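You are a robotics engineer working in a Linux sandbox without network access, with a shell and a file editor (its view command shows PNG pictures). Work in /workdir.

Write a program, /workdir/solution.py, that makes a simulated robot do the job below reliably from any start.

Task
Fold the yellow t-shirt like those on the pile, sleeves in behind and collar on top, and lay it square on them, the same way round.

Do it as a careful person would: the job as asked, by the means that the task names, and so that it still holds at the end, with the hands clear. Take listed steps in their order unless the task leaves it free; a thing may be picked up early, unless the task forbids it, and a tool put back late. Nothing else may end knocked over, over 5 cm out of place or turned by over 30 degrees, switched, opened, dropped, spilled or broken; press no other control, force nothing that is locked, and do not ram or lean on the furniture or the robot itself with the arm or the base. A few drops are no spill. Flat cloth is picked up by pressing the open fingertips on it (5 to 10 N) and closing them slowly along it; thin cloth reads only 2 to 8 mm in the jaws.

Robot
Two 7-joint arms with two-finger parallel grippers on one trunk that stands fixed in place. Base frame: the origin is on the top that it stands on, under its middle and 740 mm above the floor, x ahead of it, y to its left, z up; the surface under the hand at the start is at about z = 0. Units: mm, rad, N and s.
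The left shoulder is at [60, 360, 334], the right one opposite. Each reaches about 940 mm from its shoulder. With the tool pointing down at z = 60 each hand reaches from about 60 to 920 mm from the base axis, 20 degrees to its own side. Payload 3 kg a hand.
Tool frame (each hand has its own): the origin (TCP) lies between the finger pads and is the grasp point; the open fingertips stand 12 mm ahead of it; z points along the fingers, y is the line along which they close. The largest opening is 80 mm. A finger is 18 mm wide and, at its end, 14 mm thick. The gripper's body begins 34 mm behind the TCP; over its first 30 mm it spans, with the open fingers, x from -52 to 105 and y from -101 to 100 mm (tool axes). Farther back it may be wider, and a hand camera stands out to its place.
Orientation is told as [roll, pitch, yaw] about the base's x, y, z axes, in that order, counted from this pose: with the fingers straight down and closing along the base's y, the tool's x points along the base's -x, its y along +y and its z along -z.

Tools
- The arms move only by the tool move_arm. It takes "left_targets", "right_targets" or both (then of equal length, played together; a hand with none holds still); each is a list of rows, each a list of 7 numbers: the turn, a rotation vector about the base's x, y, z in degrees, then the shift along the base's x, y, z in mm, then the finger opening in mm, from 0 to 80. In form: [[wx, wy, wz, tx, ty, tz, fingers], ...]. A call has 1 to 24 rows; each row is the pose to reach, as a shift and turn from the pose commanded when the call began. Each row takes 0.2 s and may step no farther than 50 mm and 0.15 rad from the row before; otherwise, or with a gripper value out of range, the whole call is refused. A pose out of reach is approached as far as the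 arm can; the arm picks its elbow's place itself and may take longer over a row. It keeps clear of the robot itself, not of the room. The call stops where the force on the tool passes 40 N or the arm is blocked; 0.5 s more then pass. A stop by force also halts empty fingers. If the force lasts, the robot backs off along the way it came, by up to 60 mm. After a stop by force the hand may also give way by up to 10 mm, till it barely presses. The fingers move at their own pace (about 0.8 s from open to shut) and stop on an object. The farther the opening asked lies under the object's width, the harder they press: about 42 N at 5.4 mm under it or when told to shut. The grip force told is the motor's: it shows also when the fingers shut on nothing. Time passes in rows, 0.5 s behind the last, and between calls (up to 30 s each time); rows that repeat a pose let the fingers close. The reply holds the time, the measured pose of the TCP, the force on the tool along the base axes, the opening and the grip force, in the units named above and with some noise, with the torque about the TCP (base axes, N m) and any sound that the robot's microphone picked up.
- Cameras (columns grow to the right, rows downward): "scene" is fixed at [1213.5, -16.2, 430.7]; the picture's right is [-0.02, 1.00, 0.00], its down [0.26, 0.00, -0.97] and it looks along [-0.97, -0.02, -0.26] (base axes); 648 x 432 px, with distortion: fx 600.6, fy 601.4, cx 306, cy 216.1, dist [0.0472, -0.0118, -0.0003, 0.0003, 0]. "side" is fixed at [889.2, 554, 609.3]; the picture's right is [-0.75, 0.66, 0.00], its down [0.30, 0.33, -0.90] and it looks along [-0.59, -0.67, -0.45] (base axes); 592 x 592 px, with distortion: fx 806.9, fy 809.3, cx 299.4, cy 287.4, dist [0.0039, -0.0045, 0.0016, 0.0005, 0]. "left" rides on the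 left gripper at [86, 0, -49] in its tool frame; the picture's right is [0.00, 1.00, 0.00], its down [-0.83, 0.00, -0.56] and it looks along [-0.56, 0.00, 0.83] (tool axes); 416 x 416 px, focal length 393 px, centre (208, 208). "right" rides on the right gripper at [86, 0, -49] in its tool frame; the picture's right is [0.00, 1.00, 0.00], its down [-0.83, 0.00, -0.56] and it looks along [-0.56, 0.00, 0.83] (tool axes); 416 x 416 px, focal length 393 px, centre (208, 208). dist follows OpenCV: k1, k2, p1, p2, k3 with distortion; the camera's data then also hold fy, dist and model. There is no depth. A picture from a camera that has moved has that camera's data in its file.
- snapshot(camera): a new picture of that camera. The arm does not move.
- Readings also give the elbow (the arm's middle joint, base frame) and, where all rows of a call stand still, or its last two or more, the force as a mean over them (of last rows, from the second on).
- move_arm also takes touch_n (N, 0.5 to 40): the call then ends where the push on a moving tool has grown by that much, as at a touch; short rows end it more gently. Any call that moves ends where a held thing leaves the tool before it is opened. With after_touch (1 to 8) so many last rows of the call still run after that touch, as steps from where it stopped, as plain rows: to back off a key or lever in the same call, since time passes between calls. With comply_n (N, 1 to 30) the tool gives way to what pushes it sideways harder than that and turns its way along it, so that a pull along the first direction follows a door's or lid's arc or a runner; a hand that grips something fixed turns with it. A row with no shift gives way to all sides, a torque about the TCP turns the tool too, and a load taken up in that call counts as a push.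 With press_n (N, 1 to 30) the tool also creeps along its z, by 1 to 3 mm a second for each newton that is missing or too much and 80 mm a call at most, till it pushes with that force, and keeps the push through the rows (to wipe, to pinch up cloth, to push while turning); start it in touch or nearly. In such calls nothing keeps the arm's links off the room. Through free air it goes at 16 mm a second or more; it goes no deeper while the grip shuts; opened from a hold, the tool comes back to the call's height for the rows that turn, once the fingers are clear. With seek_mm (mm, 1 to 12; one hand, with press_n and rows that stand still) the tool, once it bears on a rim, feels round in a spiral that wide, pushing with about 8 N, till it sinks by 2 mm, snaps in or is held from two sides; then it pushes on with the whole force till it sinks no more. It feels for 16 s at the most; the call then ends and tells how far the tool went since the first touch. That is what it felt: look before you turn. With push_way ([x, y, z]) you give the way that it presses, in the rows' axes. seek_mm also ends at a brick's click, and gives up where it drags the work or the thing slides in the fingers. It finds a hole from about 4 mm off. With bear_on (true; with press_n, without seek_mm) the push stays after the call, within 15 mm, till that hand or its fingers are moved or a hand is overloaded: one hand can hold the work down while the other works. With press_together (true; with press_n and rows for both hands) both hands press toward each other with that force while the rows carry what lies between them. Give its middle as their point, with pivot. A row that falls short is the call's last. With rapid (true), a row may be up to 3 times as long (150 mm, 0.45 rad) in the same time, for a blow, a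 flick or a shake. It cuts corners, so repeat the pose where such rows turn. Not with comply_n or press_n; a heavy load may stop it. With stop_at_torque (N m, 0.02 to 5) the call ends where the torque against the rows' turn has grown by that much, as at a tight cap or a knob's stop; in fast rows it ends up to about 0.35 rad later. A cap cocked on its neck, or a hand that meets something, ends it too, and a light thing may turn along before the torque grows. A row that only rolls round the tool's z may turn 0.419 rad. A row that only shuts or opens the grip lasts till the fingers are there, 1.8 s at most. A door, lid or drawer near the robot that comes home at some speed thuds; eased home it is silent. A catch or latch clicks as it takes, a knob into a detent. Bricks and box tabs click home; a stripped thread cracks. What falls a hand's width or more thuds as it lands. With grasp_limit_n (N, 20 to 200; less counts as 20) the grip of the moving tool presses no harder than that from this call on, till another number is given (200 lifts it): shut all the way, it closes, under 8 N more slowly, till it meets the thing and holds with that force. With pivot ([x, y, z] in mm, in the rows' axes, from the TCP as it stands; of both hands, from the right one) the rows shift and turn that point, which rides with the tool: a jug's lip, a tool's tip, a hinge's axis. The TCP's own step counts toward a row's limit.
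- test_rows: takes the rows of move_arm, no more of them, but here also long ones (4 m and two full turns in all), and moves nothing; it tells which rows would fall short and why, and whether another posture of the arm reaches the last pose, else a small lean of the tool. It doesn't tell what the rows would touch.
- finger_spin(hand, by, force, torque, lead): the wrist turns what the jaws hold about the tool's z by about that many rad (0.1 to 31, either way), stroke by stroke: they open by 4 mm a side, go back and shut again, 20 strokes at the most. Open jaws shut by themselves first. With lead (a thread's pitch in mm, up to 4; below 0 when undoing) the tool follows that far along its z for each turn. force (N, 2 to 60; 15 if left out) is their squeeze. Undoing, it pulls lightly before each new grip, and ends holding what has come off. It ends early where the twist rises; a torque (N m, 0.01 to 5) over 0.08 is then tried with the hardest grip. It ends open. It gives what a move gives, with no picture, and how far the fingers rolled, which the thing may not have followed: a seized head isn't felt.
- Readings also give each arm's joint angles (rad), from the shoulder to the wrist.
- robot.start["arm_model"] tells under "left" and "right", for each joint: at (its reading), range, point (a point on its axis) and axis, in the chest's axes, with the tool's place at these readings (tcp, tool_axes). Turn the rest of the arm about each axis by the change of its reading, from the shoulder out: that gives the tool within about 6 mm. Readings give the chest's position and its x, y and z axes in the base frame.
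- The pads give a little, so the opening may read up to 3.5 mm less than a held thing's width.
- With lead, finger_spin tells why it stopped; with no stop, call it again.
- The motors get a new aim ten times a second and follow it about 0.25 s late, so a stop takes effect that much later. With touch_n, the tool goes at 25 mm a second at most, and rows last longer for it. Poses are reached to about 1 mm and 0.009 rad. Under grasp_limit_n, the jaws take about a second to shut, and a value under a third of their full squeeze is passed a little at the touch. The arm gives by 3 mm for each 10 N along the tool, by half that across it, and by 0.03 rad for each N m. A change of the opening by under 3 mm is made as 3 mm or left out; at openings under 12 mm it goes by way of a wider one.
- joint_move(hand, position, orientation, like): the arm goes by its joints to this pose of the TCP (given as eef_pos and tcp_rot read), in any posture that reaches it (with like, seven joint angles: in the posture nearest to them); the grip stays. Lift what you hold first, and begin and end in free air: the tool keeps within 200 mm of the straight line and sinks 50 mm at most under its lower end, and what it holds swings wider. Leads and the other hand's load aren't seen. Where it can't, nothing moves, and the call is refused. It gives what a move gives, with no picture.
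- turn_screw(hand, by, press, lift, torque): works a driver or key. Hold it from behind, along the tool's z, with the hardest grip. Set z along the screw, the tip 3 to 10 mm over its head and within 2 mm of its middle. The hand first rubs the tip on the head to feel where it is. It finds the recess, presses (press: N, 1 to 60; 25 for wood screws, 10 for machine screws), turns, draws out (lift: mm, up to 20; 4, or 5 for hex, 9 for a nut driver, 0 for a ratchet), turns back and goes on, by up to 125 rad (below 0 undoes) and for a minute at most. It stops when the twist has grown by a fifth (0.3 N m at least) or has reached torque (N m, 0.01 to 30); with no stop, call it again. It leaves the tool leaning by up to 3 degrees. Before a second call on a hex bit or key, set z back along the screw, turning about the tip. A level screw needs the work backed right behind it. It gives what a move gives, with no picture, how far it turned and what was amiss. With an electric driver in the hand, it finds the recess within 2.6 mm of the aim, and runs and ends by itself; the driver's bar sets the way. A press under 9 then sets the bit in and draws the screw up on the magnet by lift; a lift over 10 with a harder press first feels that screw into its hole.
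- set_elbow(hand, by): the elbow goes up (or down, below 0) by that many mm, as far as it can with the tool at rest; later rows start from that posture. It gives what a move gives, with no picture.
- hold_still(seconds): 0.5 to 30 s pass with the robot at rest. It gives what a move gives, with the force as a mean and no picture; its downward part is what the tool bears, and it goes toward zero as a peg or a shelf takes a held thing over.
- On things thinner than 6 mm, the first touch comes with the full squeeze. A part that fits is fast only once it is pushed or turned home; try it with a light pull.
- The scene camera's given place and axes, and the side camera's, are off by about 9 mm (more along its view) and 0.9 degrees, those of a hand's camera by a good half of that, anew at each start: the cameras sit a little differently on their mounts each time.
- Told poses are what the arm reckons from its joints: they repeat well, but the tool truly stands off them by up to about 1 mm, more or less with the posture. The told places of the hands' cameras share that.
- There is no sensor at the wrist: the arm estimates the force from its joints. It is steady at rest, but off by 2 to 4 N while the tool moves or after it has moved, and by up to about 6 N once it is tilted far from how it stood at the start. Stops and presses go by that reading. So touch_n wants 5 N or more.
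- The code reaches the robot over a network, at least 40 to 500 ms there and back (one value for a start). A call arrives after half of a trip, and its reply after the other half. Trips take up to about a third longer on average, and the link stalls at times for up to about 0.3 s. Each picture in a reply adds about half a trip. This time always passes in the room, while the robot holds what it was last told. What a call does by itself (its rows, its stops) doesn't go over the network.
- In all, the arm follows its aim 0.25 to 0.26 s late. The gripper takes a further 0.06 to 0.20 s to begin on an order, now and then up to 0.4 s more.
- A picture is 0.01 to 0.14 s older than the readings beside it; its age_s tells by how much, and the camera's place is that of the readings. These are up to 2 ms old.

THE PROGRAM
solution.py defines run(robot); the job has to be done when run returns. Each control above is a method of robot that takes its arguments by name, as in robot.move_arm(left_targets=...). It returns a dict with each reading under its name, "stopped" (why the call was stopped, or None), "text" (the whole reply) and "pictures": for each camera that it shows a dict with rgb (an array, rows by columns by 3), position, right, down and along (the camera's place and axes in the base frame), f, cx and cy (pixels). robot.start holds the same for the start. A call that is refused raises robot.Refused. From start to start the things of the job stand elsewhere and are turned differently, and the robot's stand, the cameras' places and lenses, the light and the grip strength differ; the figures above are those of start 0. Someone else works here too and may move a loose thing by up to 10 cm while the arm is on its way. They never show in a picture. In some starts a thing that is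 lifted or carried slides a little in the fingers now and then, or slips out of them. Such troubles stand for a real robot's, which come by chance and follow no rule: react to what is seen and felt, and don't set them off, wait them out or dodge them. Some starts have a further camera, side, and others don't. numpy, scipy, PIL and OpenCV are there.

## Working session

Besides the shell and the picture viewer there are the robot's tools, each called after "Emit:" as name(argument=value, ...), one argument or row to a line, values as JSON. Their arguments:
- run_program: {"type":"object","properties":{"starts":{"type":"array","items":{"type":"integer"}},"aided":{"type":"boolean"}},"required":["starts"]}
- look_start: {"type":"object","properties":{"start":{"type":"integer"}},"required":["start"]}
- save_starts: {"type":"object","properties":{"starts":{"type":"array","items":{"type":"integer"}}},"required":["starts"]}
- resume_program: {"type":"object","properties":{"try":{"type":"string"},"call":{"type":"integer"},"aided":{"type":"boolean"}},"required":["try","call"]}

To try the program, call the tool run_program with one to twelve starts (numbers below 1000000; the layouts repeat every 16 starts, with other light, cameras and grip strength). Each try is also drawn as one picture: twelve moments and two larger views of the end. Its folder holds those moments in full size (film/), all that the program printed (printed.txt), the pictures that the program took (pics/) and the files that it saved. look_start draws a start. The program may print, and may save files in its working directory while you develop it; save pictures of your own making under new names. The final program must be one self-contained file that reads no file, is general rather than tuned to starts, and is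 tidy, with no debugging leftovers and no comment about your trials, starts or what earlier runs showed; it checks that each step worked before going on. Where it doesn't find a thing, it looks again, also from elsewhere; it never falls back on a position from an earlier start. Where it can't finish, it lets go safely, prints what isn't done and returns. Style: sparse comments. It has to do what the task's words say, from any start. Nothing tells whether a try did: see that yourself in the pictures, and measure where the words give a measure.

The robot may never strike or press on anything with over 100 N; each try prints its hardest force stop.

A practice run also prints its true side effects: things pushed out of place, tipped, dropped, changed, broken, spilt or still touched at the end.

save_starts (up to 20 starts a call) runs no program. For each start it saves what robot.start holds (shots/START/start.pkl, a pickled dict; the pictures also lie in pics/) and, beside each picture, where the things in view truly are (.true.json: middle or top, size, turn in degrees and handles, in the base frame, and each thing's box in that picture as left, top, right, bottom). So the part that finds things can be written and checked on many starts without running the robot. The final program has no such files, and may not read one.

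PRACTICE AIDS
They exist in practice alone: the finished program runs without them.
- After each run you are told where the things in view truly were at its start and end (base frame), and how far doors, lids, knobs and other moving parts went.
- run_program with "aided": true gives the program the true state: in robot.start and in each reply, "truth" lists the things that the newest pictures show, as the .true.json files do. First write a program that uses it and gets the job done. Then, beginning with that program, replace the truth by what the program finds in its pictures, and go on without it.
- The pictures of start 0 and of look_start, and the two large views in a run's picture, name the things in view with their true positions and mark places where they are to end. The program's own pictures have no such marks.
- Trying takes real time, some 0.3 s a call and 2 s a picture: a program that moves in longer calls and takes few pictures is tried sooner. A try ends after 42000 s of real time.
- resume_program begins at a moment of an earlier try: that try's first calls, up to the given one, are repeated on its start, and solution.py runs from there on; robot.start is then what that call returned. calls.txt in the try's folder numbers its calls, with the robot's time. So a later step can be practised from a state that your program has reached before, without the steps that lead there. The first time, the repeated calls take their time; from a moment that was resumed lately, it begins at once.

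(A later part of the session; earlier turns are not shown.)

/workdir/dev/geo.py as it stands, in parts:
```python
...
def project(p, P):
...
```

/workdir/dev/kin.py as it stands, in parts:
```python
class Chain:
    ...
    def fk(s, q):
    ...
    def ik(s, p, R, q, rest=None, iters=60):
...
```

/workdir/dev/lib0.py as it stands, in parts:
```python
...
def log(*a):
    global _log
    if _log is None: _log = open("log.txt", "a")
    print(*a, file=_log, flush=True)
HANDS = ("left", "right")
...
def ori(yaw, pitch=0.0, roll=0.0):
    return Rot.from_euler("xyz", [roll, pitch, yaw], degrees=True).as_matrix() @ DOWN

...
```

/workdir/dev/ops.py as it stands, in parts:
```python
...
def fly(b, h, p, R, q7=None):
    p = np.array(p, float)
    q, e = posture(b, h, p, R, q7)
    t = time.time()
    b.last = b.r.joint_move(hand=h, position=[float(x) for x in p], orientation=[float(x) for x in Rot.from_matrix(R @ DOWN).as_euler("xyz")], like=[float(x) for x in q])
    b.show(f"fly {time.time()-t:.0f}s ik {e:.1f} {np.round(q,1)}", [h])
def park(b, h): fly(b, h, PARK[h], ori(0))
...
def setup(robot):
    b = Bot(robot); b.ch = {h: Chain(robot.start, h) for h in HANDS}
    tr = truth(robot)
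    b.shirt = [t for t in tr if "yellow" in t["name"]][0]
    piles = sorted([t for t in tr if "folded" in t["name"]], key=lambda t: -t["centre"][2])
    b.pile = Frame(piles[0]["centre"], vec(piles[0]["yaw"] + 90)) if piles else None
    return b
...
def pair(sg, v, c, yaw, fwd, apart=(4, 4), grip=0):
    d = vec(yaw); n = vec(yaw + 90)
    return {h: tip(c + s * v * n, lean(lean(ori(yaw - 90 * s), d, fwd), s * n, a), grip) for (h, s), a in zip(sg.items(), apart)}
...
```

View /workdir/view/b.png

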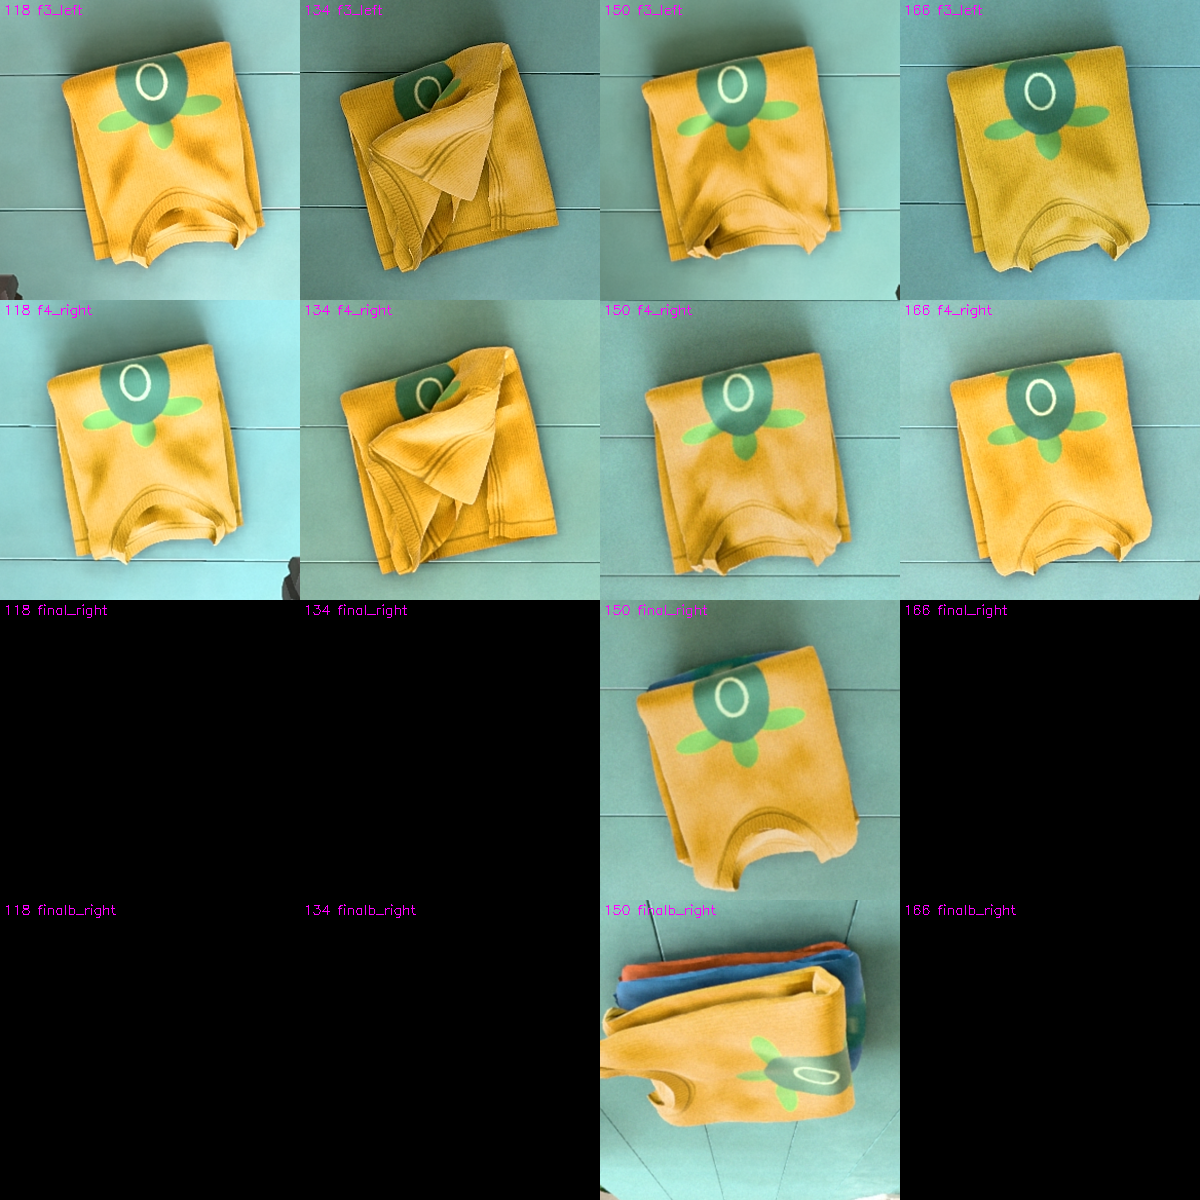

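View /workdir/view/a.png

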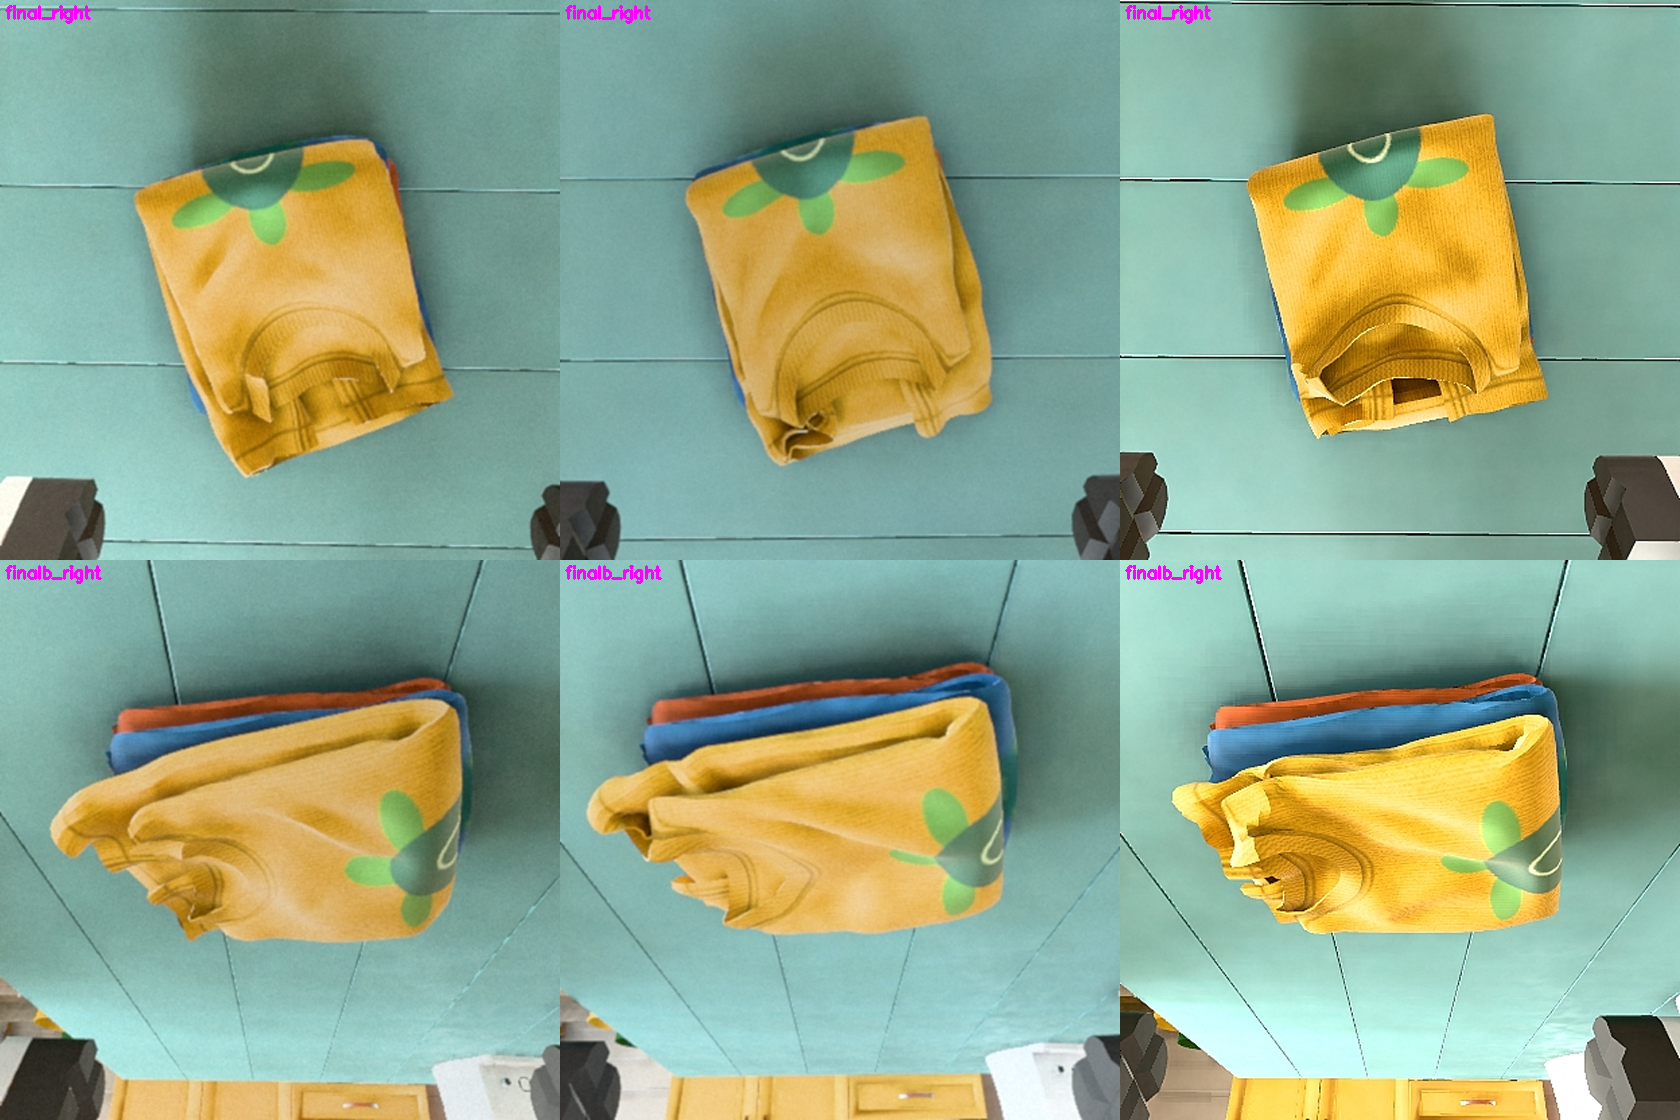

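```bash
cd /workdir && python3 - <<'E'
import pickle,numpy as np
np.set_printoptions(precision=3,suppress=True,linewidth=150)
s=pickle.load(open('shots/0/start.pkl','rb'))
print(s.keys())
for h in ('left','right'):
    m=s['arm_model'][h]
    for k,v in m.items(): print(h,k,np.array(v))
for i in range(16):
    s=pickle.load(open(f'shots/{i}/start.pkl','rb'))
    print(i,s['chest position'],np.round(s['arm_model']['left']['point'][0]),np.round(s['arm_model']['right']['point'][0]),list(s['pictures']),s['left_eef_pos'],s['right_eef_pos'])
E
grep -h "forearm\|blocked" runs/009_start*/log.txt | cut -c1-500; grep -B8 -A3 "forearm" runs/009_start134/log.txt | cut -c1-300
```

```text
dict_keys(['stopped', 'text', 'time', 'left_eef_pos', 'left_tcp_rot', 'left_wrist_force', 'left_torque', 'left_opening', 'left_gripper_force', 'left_joint angles', 'left_elbow', 'right_eef_pos', 'right_tcp_rot', 'right_wrist_force', 'right_torque', 'right_opening', 'right_gripper_force', 'right_joint angles', 'right_elbow', 'chest position', 'chest axes', 'pictures', 'arm_model'])
left at [ 0.212  0.242  0.098  1.85  -0.027  1.05   0.321]
left range [[-2.862  2.862]
 [-1.728  1.728]
 [-2.862  2.862]
 [ 0.105  3.037]
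 [-2.862  2.862]
 [-0.576  3.124]
 [-3.648  2.077]]
left point [[ 60.  360.    0. ]
 [ 60.  360.    0. ]
 [134.1 344.1 306.8]
 [210.4 319.4 287.1]
 [566.2 203.7 167.6]
 [566.2 203.7 167.6]
 [649.7 175.9  60.7]]
left axis [[ 0.     0.    -1.   ]
 [ 0.21   0.978  0.   ]
 [-0.235  0.05  -0.971]
 [ 0.302  0.953 -0.024]
 [-0.823  0.273  0.497]
 [ 0.315  0.949 -0.   ]
 [-0.     0.001  1.   ]]
left slides [False False False False False False False]
left tcp [649.8 175.9 -39.3]
left tool_axes [[-1.    -0.001 -0.   ]
 [-0.001  1.    -0.001]
 [ 0.    -0.001 -1.   ]]
right at [ 0.082 -0.381  0.079  2.469  0.035  1.052  0.139]
right range [[-2.862  2.862]
 [-1.728  1.728]
 [-2.862  2.862]
 [ 0.105  3.037]
 [-2.862  2.862]
 [-0.576  3.124]
 [-3.648  2.077]]
right point [[  60.  -360.     0. ]
 [  60.  -360.     0. ]
 [ -57.2 -369.6  293.4]
 [  18.4 -356.9  323.9]
 [ 388.9 -302.7  205.3]
 [ 388.9 -302.7  205.3]
 [ 476.1 -290.5   98.4]]
right axis [[ 0.     0.     1.   ]
 [-0.082  0.997  0.   ]
 [-0.371 -0.03   0.928]
 [-0.154  0.988 -0.029]
 [ 0.86   0.119 -0.495]
 [-0.137  0.991  0.001]
 [ 0.001  0.001 -1.   ]]
right slides [False False False False False False False]
right tcp [ 476.2 -290.4   -1.6]
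right tool_axes [[-1.     0.001 -0.001]
 [ 0.001  1.     0.001]
 [ 0.001  0.001 -1.   ]]
0 [-0.0, 0.1, 334.0] [ 60. 360.   0.] [  60. -360.    0.] ['scene', 'right', 'left', 'side'] [649.7, 175.7, 294.8] [476.2, -290.4, 332.6]
1 [-0.1, -0.1, 334.1] [ 60. 360.   0.] [  60. -360.    0.] ['scene', 'right', 'left', 'side'] [695.3, 46.2, 254.4] [531.3, -449.7, 266.2]
2 [-0.1, -0.1, 334.1] [ 60. 360.   0.] [  60. -360.    0.] ['scene', 'right', 'left', 'side'] [578.8, 230.5, 268.5] [578.8, -248.1, 342.2]
3 [-0.0, 0.1, 334.0] [ 60. 360.   0.] [  60. -360.    0.] ['scene', 'right', 'left', 'side'] [674.4, 172.0, 247.3] [548.7, -376.5, 240.2]
4 [-0.1, -0.1, 333.9] [ 60. 360.   0.] [  60. -360.    0.] ['scene', 'right', 'left', 'side'] [613.2, 67.9, 278.3] [475.6, -327.9, 259.2]
5 [-0.0, 0.1, 334.0] [ 60. 360.   0.] [  60. -360.    0.] ['scene', 'right', 'left', 'side'] [559.2, 184.1, 310.9] [416.1, -325.9, 283.9]
6 [0.1, 0.0, 334.1] [ 60. 360.   0.] [  60. -360.    0.] ['scene', 'right', 'left', 'side'] [578.4, 182.2, 301.3] [555.4, -324.8, 338.4]
7 [0.3, 0.1, 334.1] [ 60. 360.   0.] [  60. -360.    0.] ['scene', 'right', 'left', 'side'] [650.7, 241.3, 337.7] [589.4, -253.0, 340.9]
8 [0.0, 0.1, 334.1] [ 60. 360.   0.] [  60. -360.    0.] ['scene', 'right', 'left', 'side'] [590.4, 157.7, 243.2] [568.7, -360.2, 329.4]
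9 [-0.1, -0.0, 333.9] [ 60. 360.   0.] [  60. -360.    0.] ['scene', 'right', 'left', 'side'] [556.0, 146.1, 303.1] [560.3, -335.7, 271.2]
10 [0.2, -0.1, 334.0] [ 60. 360.   0.] [  60. -360.    0.] ['scene', 'right', 'left', 'side'] [555.4, 71.3, 301.2] [437.3, -371.4, 340.0]
11 [-0.0, 0.1, 333.9] [ 60. 360.   0.] [  60. -360.    0.] ['scene', 'right', 'left', 'side'] [534.4, 205.7, 265.0] [511.2, -304.3, 288.6]
12 [-0.1, 0.0, 334.0] [ 60. 360.   0.] [  60. -360.    0.] ['scene', 'right', 'left', 'side'] [537.3, 210.5, 316.2] [632.8, -255.7, 326.4]
13 [0.2, 0.0, 334.1] [ 60. 360.   0.] [  60. -360.    0.] ['scene', 'right', 'left', 'side'] [622.2, 253.2, 237.3] [548.8, -138.8, 338.2]
14 [0.2, -0.0, 334.2] [ 60. 360.   0.] [  60. -360.    0.] ['scene', 'right', 'left', 'side'] [618.1, 277.9, 288.4] [637.3, -266.1, 289.9]
15 [-0.0, -0.0, 333.9] [ 60. 360.   0.] [  60. -360.    0.] ['scene', 'right', 'left', 'side'] [621.4, 95.6, 302.6] [440.0, -429.1, 342.1]
play 16 rows 53s {'press_n': 8} err {'l': 11, 'r': 13} t=132.9 the right forearm leant on something, up to 37 N hardest press of base, trunk or arm so far: 34 N stops so far: 1 stopped in row 16 (right hand): the arm was blocked (forearm on the other arm); the commanded pose is now the measured one
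play 12 rows 15s {} err {'l': 262, 'r': 264} t=134.0 the left forearm leant on something, up to 6 N hardest press of base, trunk or arm so far: 34 N stops so far: 2 stopped in row 1 (left hand): the arm was blocked (forearm on the other arm); the commanded pose is now the measured one
play 16 rows 38s {'press_n': 8} err {'l': 13, 'r': 12} t=129.3 the right forearm leant on something, up to 35 N stops so far: 2, the hardest at 50 N stopped in row 13 (right hand): the arm was blocked (forearm on the other arm); the commanded pose is now the measured one
play 18 rows 51s {'press_n': 8} err {'l': 13, 'r': 14} t=133.7 the right forearm leant on something, up to 40 N hardest press of base, trunk or arm so far: 38 N stops so far: 1 stopped in row 15 (right hand): the arm was blocked (forearm on the other arm); the commanded pose is now the measured one
play 12 rows 77s {} err {'l': 1, 'r': 1} t=138.9 the left forearm leant on something, up to 6 N hardest press of base, trunk or arm so far: 38 N stops so far: 1
fly 2s ik 0.0 [ 0.6  0.1  0.   2.3  0.2  0.8 -1.3] t=123.1 stops so far: 1, the hardest at 50 N
     r [439.7, -53.9, 161.5] [ 10.  -4. 100.] F [0.6, -1.3, 0.7] op 80.0 0.1 q [ 0.6  0.2  0.1  2.3  0.2  0.8 -1.2]
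play 1 rows 1s {} err {'l': 0, 'r': 0} t=124.7 stops so far: 1, the hardest at 50 N
     l [414.2, 85.3, 161.6] [-10.  -4. -80.] F [0.04, 0.09, 0.74] op 52.0 0.1 q [ 0.4  0.   0.2  2.5  0.3  0.7 -1. ]
     r [439.8, -54.0, 161.5] [ 10.  -4. 100.] F [0.76, -1.17, 1.06] op 52.0 0.0 q [ 0.6  0.2  0.1  2.3  0.2  0.8 -1.2]
play 3 rows 4s {} err {'l': 1, 'r': 1} t=126.2 stops so far: 1, the hardest at 50 N
     l [415.5, 84.8, 29.8] [-10.  -4. -80.] F [-1.0, -0.8, 0.7] op 52.0 0.1 q [ 0.3  0.4  0.3  2.5  0.1  0.3 -0.9]
     r [438.9, -54.9, 30.0] [ 10.  -4. 100.] F [0.3, -0.9, -1.0] op 52.0 0.1 q [ 0.6  0.5  0.1  2.3  0.2  0.5 -1.3]
play 16 rows 38s {'press_n': 8} err {'l': 13, 'r': 12} t=129.3 the right forearm leant on something, up to 35 N stops so far: 2, the hardest at 50 N stopped in row 13 (right hand): the arm was blocked (forearm on the other arm); the commanded pose is now the measured one
     l [401.4, 82.5, 17.7] [-15.  -4. -80.] F [-0.6, -1.0, 1.6] op 9.4 0.4 q [ 0.2  0.5  0.4  2.5  0.2  0.4 -1. ]
     r [426.4, -57.3, 18.9] [15. -4. 99.] F [0.8, 0.3, 3.2] op 12.2 8.2 q [ 0.5  0.5  0.1  2.3  0.2  0.6 -1.3]
snap cp left [[415.0, 45.0, 13.0], [439.0, -30.0, 21.0], [333.0, 7.0, 37.0], [383.0, -19.0, 8.0]] [409.0, -49.0, 24.0] 66.0 0.24
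```

```bash
cd /workdir && cat > dev/body.py <<'E'
import numpy as np
def spheres(c, q):
    p, R, pts, ax = c.fk(q)
    S, U, E, W, K = pts[0], pts[2], pts[3], pts[4], pts[6]
    u = (U - S) / np.linalg.norm(U - S)
    f = ax[4] * np.sign(ax[4] @ (W - E))
    x, y, z = R.T
    out = [(S - [0, 0, h], r) for h, r in ((300, 95), (220, 70), (140, 65), (70, 68))]
    out += [(S + ax[1] * k, 62) for k in (-72, 0, 72)]
    out += [(S + u * 70 + ax[1] * 45, 62), (S + u * 150, 62), (S + u * 220, 60), (U - u * 40 + (E - U) * 0.45 + ax[3] * 35, 60)]
    out += [(E + ax[3] * k, 60) for k in (-55, 0, 55)]
    out += [(W - f * a + ax[5] * k, r) for a, k, r in ((320, -25, 60), (260, 0, 60), (200, 12, 60), (150, 50, 48), (100, 80, 42), (50, 85, 46), (0, 82, 56), (0, 0, 58))]
    out += [(K + z * k, 52) for k in (-40, 15, 75)] + [(K + z * 80 - x * 60, 32)]
    out += [(p - z * 74 + y * k, 42) for k in (-68, -23, 23, 68)]
    out += [(p - z * 55 - x * 32, 24), (p - z * 49 + x * 86, 24), (p - z * 90 + x * 60, 22)]
    return np.array([o[0] for o in out]), np.array([o[1] for o in out], float)
E
cat > dev/t2.py <<'E'
import sys; sys.path.insert(0,'dev')
exec(open('dev/lib0.py').read()); exec(open('dev/kin.py').read())
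from body import *; from geo import project
ims=[]
for i,cam in ((0,'side'),(3,'scene'),(6,'side'),(10,'scene'),(13,'side'),(5,'side')):
    s=pickle.load(open(f'shots/{i}/start.pkl','rb')); p=s['pictures'][cam]
    im=np.ascontiguousarray(p['rgb'][...,::-1])
    for h in HANDS:
        c=Chain(s,h); C,r=spheres(c,s[h+'_joint angles'])
        for a,b in zip(C,r):
            uv=project(p,a)
            if np.isfinite(uv).all(): cv2.circle(im,tuple(int(x) for x in uv),int(p['f']*b/((a-p['position'])@p['along'])),(0,0,255) if h=='left' else (255,0,0),1)
    ims.append(cv2.resize(im,(int(im.shape[1]*500/im.shape[0]),500)))
r=[np.hstack(ims[:3]),np.hstack(ims[3:])]; W=max(x.shape[1] for x in r)
cv2.imwrite('view/a.png',np.vstack([np.pad(x,((0,0),(0,W-x.shape[1]),(0,0))) for x in r]))
s=pickle.load(open(f'shots/6/start.pkl','rb')); ch={h:Chain(s,h) for h in HANDS}
def gap(pl,rl,ql,pr,rr,qr):
    out=[]
    for h,p,r,q in (('left',pl,rl,ql),('right',pr,rr,qr)):
        q,e=ch[h].ik(np.array(p),ori(r[2],r[1],r[0]),q); out.append(spheres(ch[h],q))
    D=np.linalg.norm(out[0][0][:,None]-out[1][0],axis=2)-out[0][1][:,None]-out[1][1]
    i=np.unravel_index(D.argmin(),D.shape); return round(D.min(),1),i
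print(gap([389.0, 81.8, 18.8],[-14,-4,-79],[0.3,0.4,0.4,2.5,0.2,0.4,-1.],[415.2, -60.4, 17.0],[14,-4,99],[0.5,0.5,0.1,2.3,0.2,0.5,-1.3]))
print(gap([401.4, 82.5, 17.7],[-15,-4,-80],[0.2,0.5,0.4,2.5,0.2,0.4,-1.],[426.4, -57.3, 18.9],[15,-4,99],[0.5,0.5,0.1,2.3,0.2,0.6,-1.3]))
print('ok hover',gap([414.2, 85.3, 161.6],[-10,-4,-80],[0.4,0.,0.2,2.5,0.3,0.7,-1.],[439.8, -54.0, 161.5],[10,-4,100],[0.6,0.2,0.1,2.3,0.2,0.8,-1.2]))
print('ok T',gap([360.0, 61.4, 18.0],[16,-4,-81],[1.4,0.5,-0.7,2.6,-0.8,-0.2,0.3],[384.1, -75.5, 17.6],[-16,-4,101],[1.1,0.5,-0.3,2.7,-0.2,-0.3,-0.8]))
print('ok lift',gap([509.5, 91.2, 236.6],[-25,-8,-80],[0,0.2,0.5,2.1,0.3,1.2,-1.1],[534.1, -50.7, 236.8],[25,-8,100],[0.1,0.4,0.4,1.8,0.1,1.4,-1.3]))
print('ok near',gap([253.6, 55.7, 22.5],[3,-4,-86],[1.1,0.3,-0.1,2.8,-0.2,-0.1,-0.3],[263.1, -86.2, 21.9],[-3,-4,94],[0.9,0.3,0.1,2.9,0.1,-0.1,-0.8]))
E
python3 dev/t2.py
```

```text
(np.float64(-36.1), (np.int64(25), np.int64(25)))
(np.float64(-38.8), (np.int64(25), np.int64(25)))
ok hover (np.float64(-39.3), (np.int64(25), np.int64(25)))
ok T (np.float64(-41.8), (np.int64(25), np.int64(25)))
ok lift (np.float64(-33.8), (np.int64(25), np.int64(25)))
ok near (np.float64(-38.7), (np.int64(25), np.int64(25)))
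```

View /workdir/view/a.png

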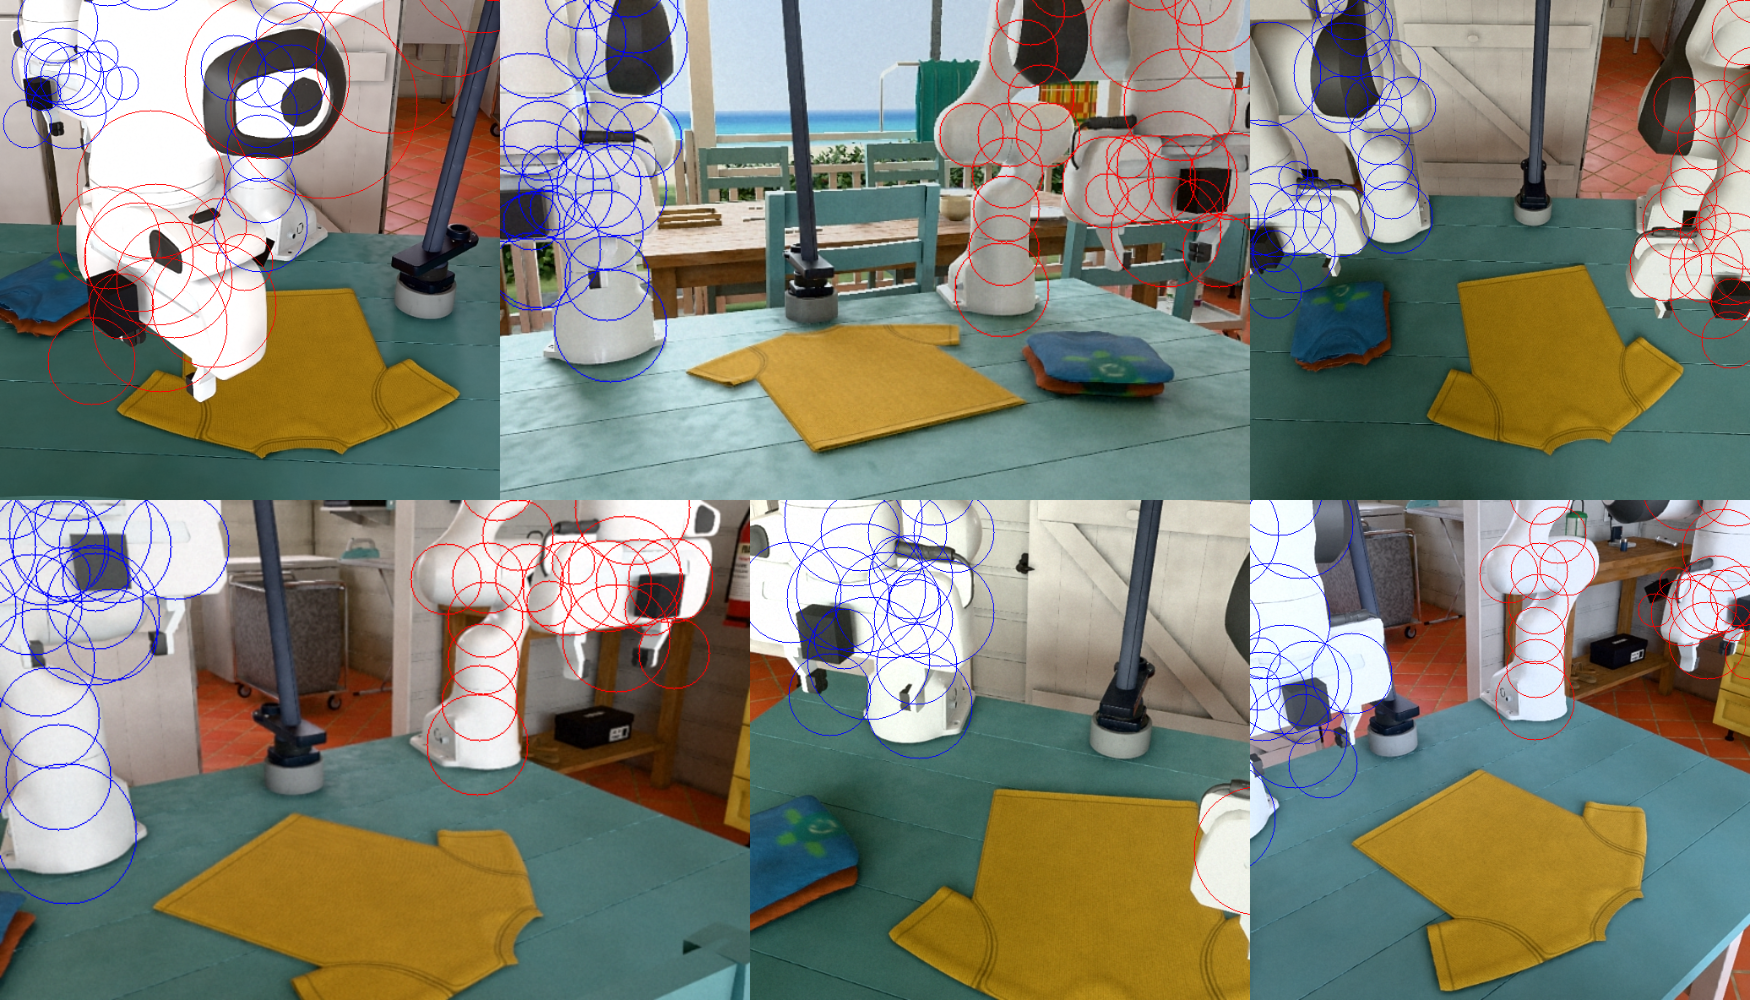

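```bash
cd /workdir && cat > dev/e7.py <<'E'

def run(robot):
    b = setup(robot)
    out = []
    def shot(*cams):
        for c in cams:
            p = robot.snapshot(camera=c)["pictures"][c]
            out.append((dict(p), {h: b.last[h + "_joint angles"] for h in HANDS}))
    def aim(h, eye, target):
        a = np.array(target, float) - eye; a /= np.linalg.norm(a)
        r = np.cross(a, Z); r /= np.linalg.norm(r); r = -r
        d = np.cross(a, r)
        C = np.array([[0, 1, 0], [-0.826, 0, -0.564], [-0.564, 0, 0.826]]).T
        R = np.array([r, d, a]).T @ C.T
        fly(b, h, np.array(eye, float) - R @ np.array([86, 0, -49.]), R)
    sg = {"left": 1, "right": -1}
    park(b, "left"); park(b, "right")
    for x in (300, 450):
        G = pair(sg, 85, np.array([x, 0, 60.]), 0, 0, (6, 6), 40)
        for h in sg: fly(b, h, *G[h][:2])
        shot("scene", "side")
        park(b, "left"); park(b, "right")
    for h, o, s in (("left", "right", 1), ("right", "left", -1)):
        fly(b, h, [520, 360 * s, 80], ori(0))
        try:
            aim(o, [500, -250 * s, 330], [400, 360 * s, 300]); shot(o)
            park(b, o)
            fly(b, h, [520, 360 * s, 80], ori(-90 * s))
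            aim(o, [500, -150 * s, 250], [500, 360 * s, 220]); shot(o)
        except Exception as e: log(repr(e))
        park(b, "left"); park(b, "right")
    pickle.dump(out, open("arms.pkl", "wb"))
E
cat dev/lib0.py dev/kin.py dev/ops.py dev/e7.py > solution.py; python3 -c "import solution"; sed -i 's/    x, y, z = R.T/    x, y, z = R.T\n    K = p - z * 207/' dev/body.py; sed -i 's/K + z \* 80 - x \* 60, 32/K + z * 75 + x * 60, 32/' dev/body.py
```

```text
(no output)
```

Emit:
run_program(
  starts=[6],
  aided=true,
)

```text
start 6: the program ran to its end; ended at 77 s after 32 calls; force stops 0; side effects: none; picture: runs/010_start6/film.png
truly, at the start (base frame, mm): yellow t-shirt middle [431.0, 19.0, 2.0], its own corners (two of the hem, then the upper outer ends) [[265.0, -174.0, 2.0], [197.0, 119.0, 3.0], [477.0, 266.0, 3.0], [581.0, -182.0, 3.0]], the middle of its top edge [606.0, 60.0, 2.0], 100% lying open; folded t-shirt middle [391.0, -389.0, 30.0], turned -77.0 degrees; folded t-shirt middle [395.0, -379.0, 10.0], turned -79.0 degrees
truly, at the end (base frame, mm): yellow t-shirt middle [431.0, 19.0, 2.0], its own corners (two of the hem, then the upper outer ends) [[265.0, -174.0, 2.0], [197.0, 119.0, 3.0], [477.0, 266.0, 3.0], [581.0, -182.0, 3.0]], the middle of its top edge [606.0, 60.0, 2.0], 100% lying open; folded t-shirt middle [391.0, -389.0, 30.0], turned -77.0 degrees; folded t-shirt middle [395.0, -379.0, 10.0], turned -79.0 degrees
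```

```bash
cd /workdir && cat > dev/t3.py <<'E'
import sys; sys.path.insert(0,'dev')
exec(open('dev/lib0.py').read()); exec(open('dev/kin.py').read())
from body import *; from geo import project
s=pickle.load(open(f'shots/6/start.pkl','rb')); ch={h:Chain(s,h) for h in HANDS}
ims=[]
for p,Q in pickle.load(open('runs/010_start6/arms.pkl','rb')):
    k=620/p['rgb'].shape[0]
    im=cv2.resize(p['rgb'][...,::-1],None,fx=k,fy=k,interpolation=cv2.INTER_CUBIC); im=(im*0.85).astype(np.uint8)
    for h in HANDS:
        C,r=spheres(ch[h],Q[h])
        if np.linalg.norm(C[-1]-p['position'])<100: continue
        for a,b in zip(C,r):
            uv=project(p,a)*k
            if np.isfinite(uv).all(): cv2.circle(im,tuple(int(x) for x in uv),int(k*p['f']*b/((a-p['position'])@p['along'])),(0,0,255) if h=='left' else (255,0,0),1)
    if im.shape[1]>620: im=im[:,130:750]
    ims.append(im)
ims=[ims[i] for i in (0,2,3,4,5,6)]
cv2.imwrite('view/a.png',np.vstack([np.hstack(ims[:3]),np.hstack(ims[3:])]))
E
python3 dev/t2.py; python3 dev/t3.py; cat runs/010_start6/log.txt | grep -i refus
```

```text
(np.float64(40.7), (np.int64(30), np.int64(30)))
(np.float64(37.9), (np.int64(30), np.int64(30)))
ok hover (np.float64(37.4), (np.int64(30), np.int64(30)))
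ok T (np.float64(35.1), (np.int64(30), np.int64(30)))
ok lift (np.float64(46.5), (np.int64(30), np.int64(30)))
ok near (np.float64(38.0), (np.int64(30), np.int64(30)))
```

View /workdir/view/a.png

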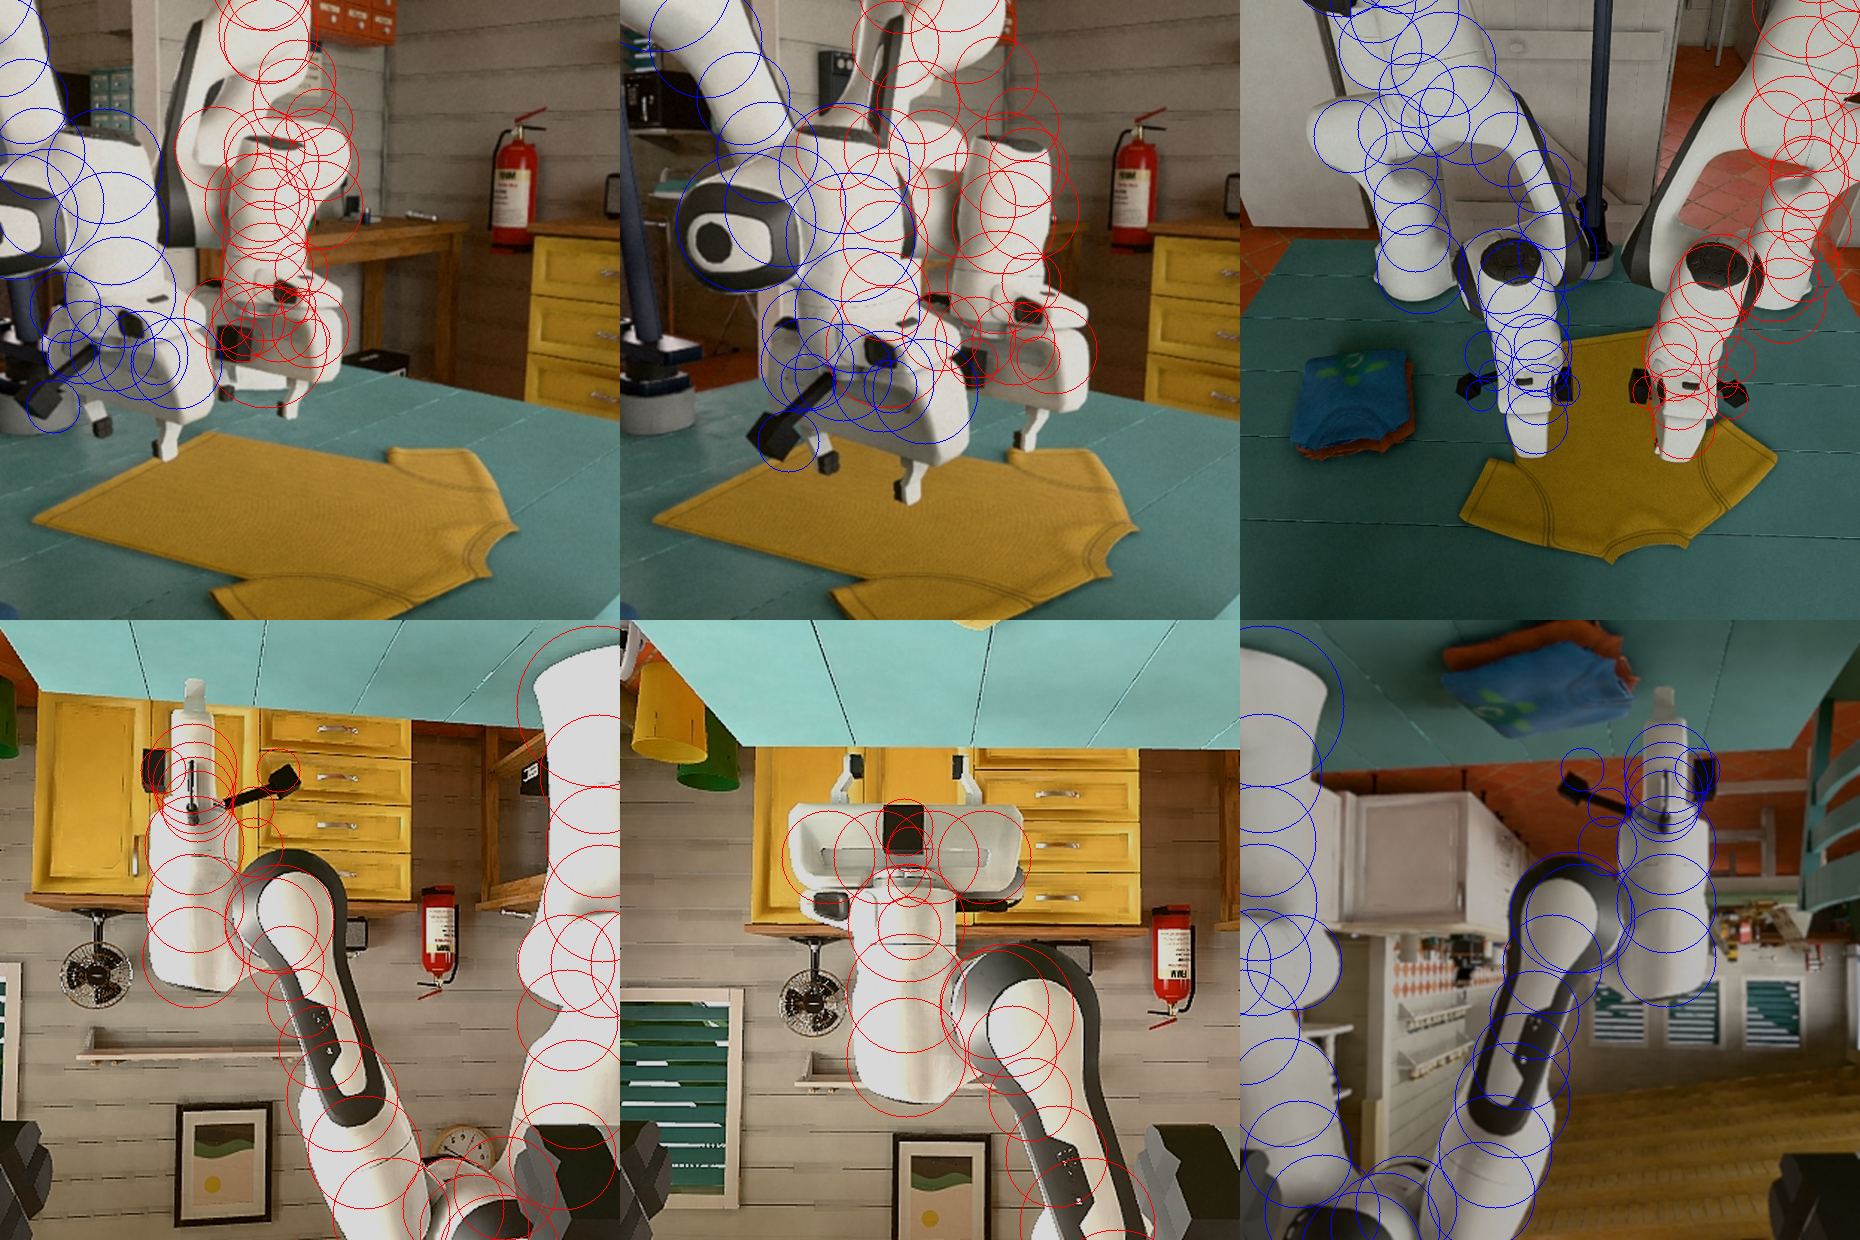

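```bash
cd /workdir && cat > dev/body.py <<'E'
import numpy as np
def spheres(c, q):
    p, R, pts, ax = c.fk(q)
    S, U, E, W = pts[0], pts[2], pts[3], pts[4]
    side = ax * -np.sign(S[1])
    u = (U - S) / np.linalg.norm(U - S)
    f = ax[4] * np.sign(ax[4] @ (W - E))
    x, y, z = R.T
    out = [(S - [0, 0, h], r) for h, r in ((300, 85), (220, 66), (140, 62), (70, 66))]
    out += [(S + side[1] * k, 60) for k in (-72, 0, 72)]
    out += [(S + u * 70 + side[1] * 45, 60), (S + u * 150, 60), (S + u * 220, 58), (U - u * 40 + (E - U) * 0.45 + side[3] * 35, 58)]
    out += [(E + side[3] * k, 58) for k in (-55, 0, 55)]
    out += [(W - f * a + side[5] * k, r) for a, k, r in ((320, -25, 58), (260, 0, 58), (200, 12, 58), (150, 55, 44), (100, 82, 36), (50, 88, 40), (0, 80, 53), (0, 0, 56))]
    out += [(p - z * k, 48) for k in (245, 195, 140)] + [(p - z * 125 + y * k, 30) for k in (-62, 62)]
    out += [(p - z * 72 + y * k, 38) for k in (-70, -23, 23, 70)]
    out += [(p - z * 55 - x * 30, 24), (p - z * 49 + x * 86, 24), (p - z * 72 + x * 48, 18)]
    return np.array([o[0] for o in out]), np.array([o[1] for o in out], float)
E
sed -i 's/    i=np.unravel_index(D.argmin(),D.shape); return round(D.min(),1),i/    D=D[:26,:26]; i=np.unravel_index(D.argmin(),D.shape); return float(round(D.min(),1)),[int(k) for k in i]/' dev/t2.py; python3 dev/t2.py; python3 dev/t3.py; python3 -c "
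import cv2; im=cv2.imread('view/a.png'); cv2.imwrite('view/a.png',im[:620])"
```

```text
(-1.6, [20, 20])
(-3.7, [20, 20])
ok hover (0.5, [20, 20])
ok T (63.1, [24, 24])
ok lift (19.3, [20, 20])
ok near (65.7, [24, 24])
```

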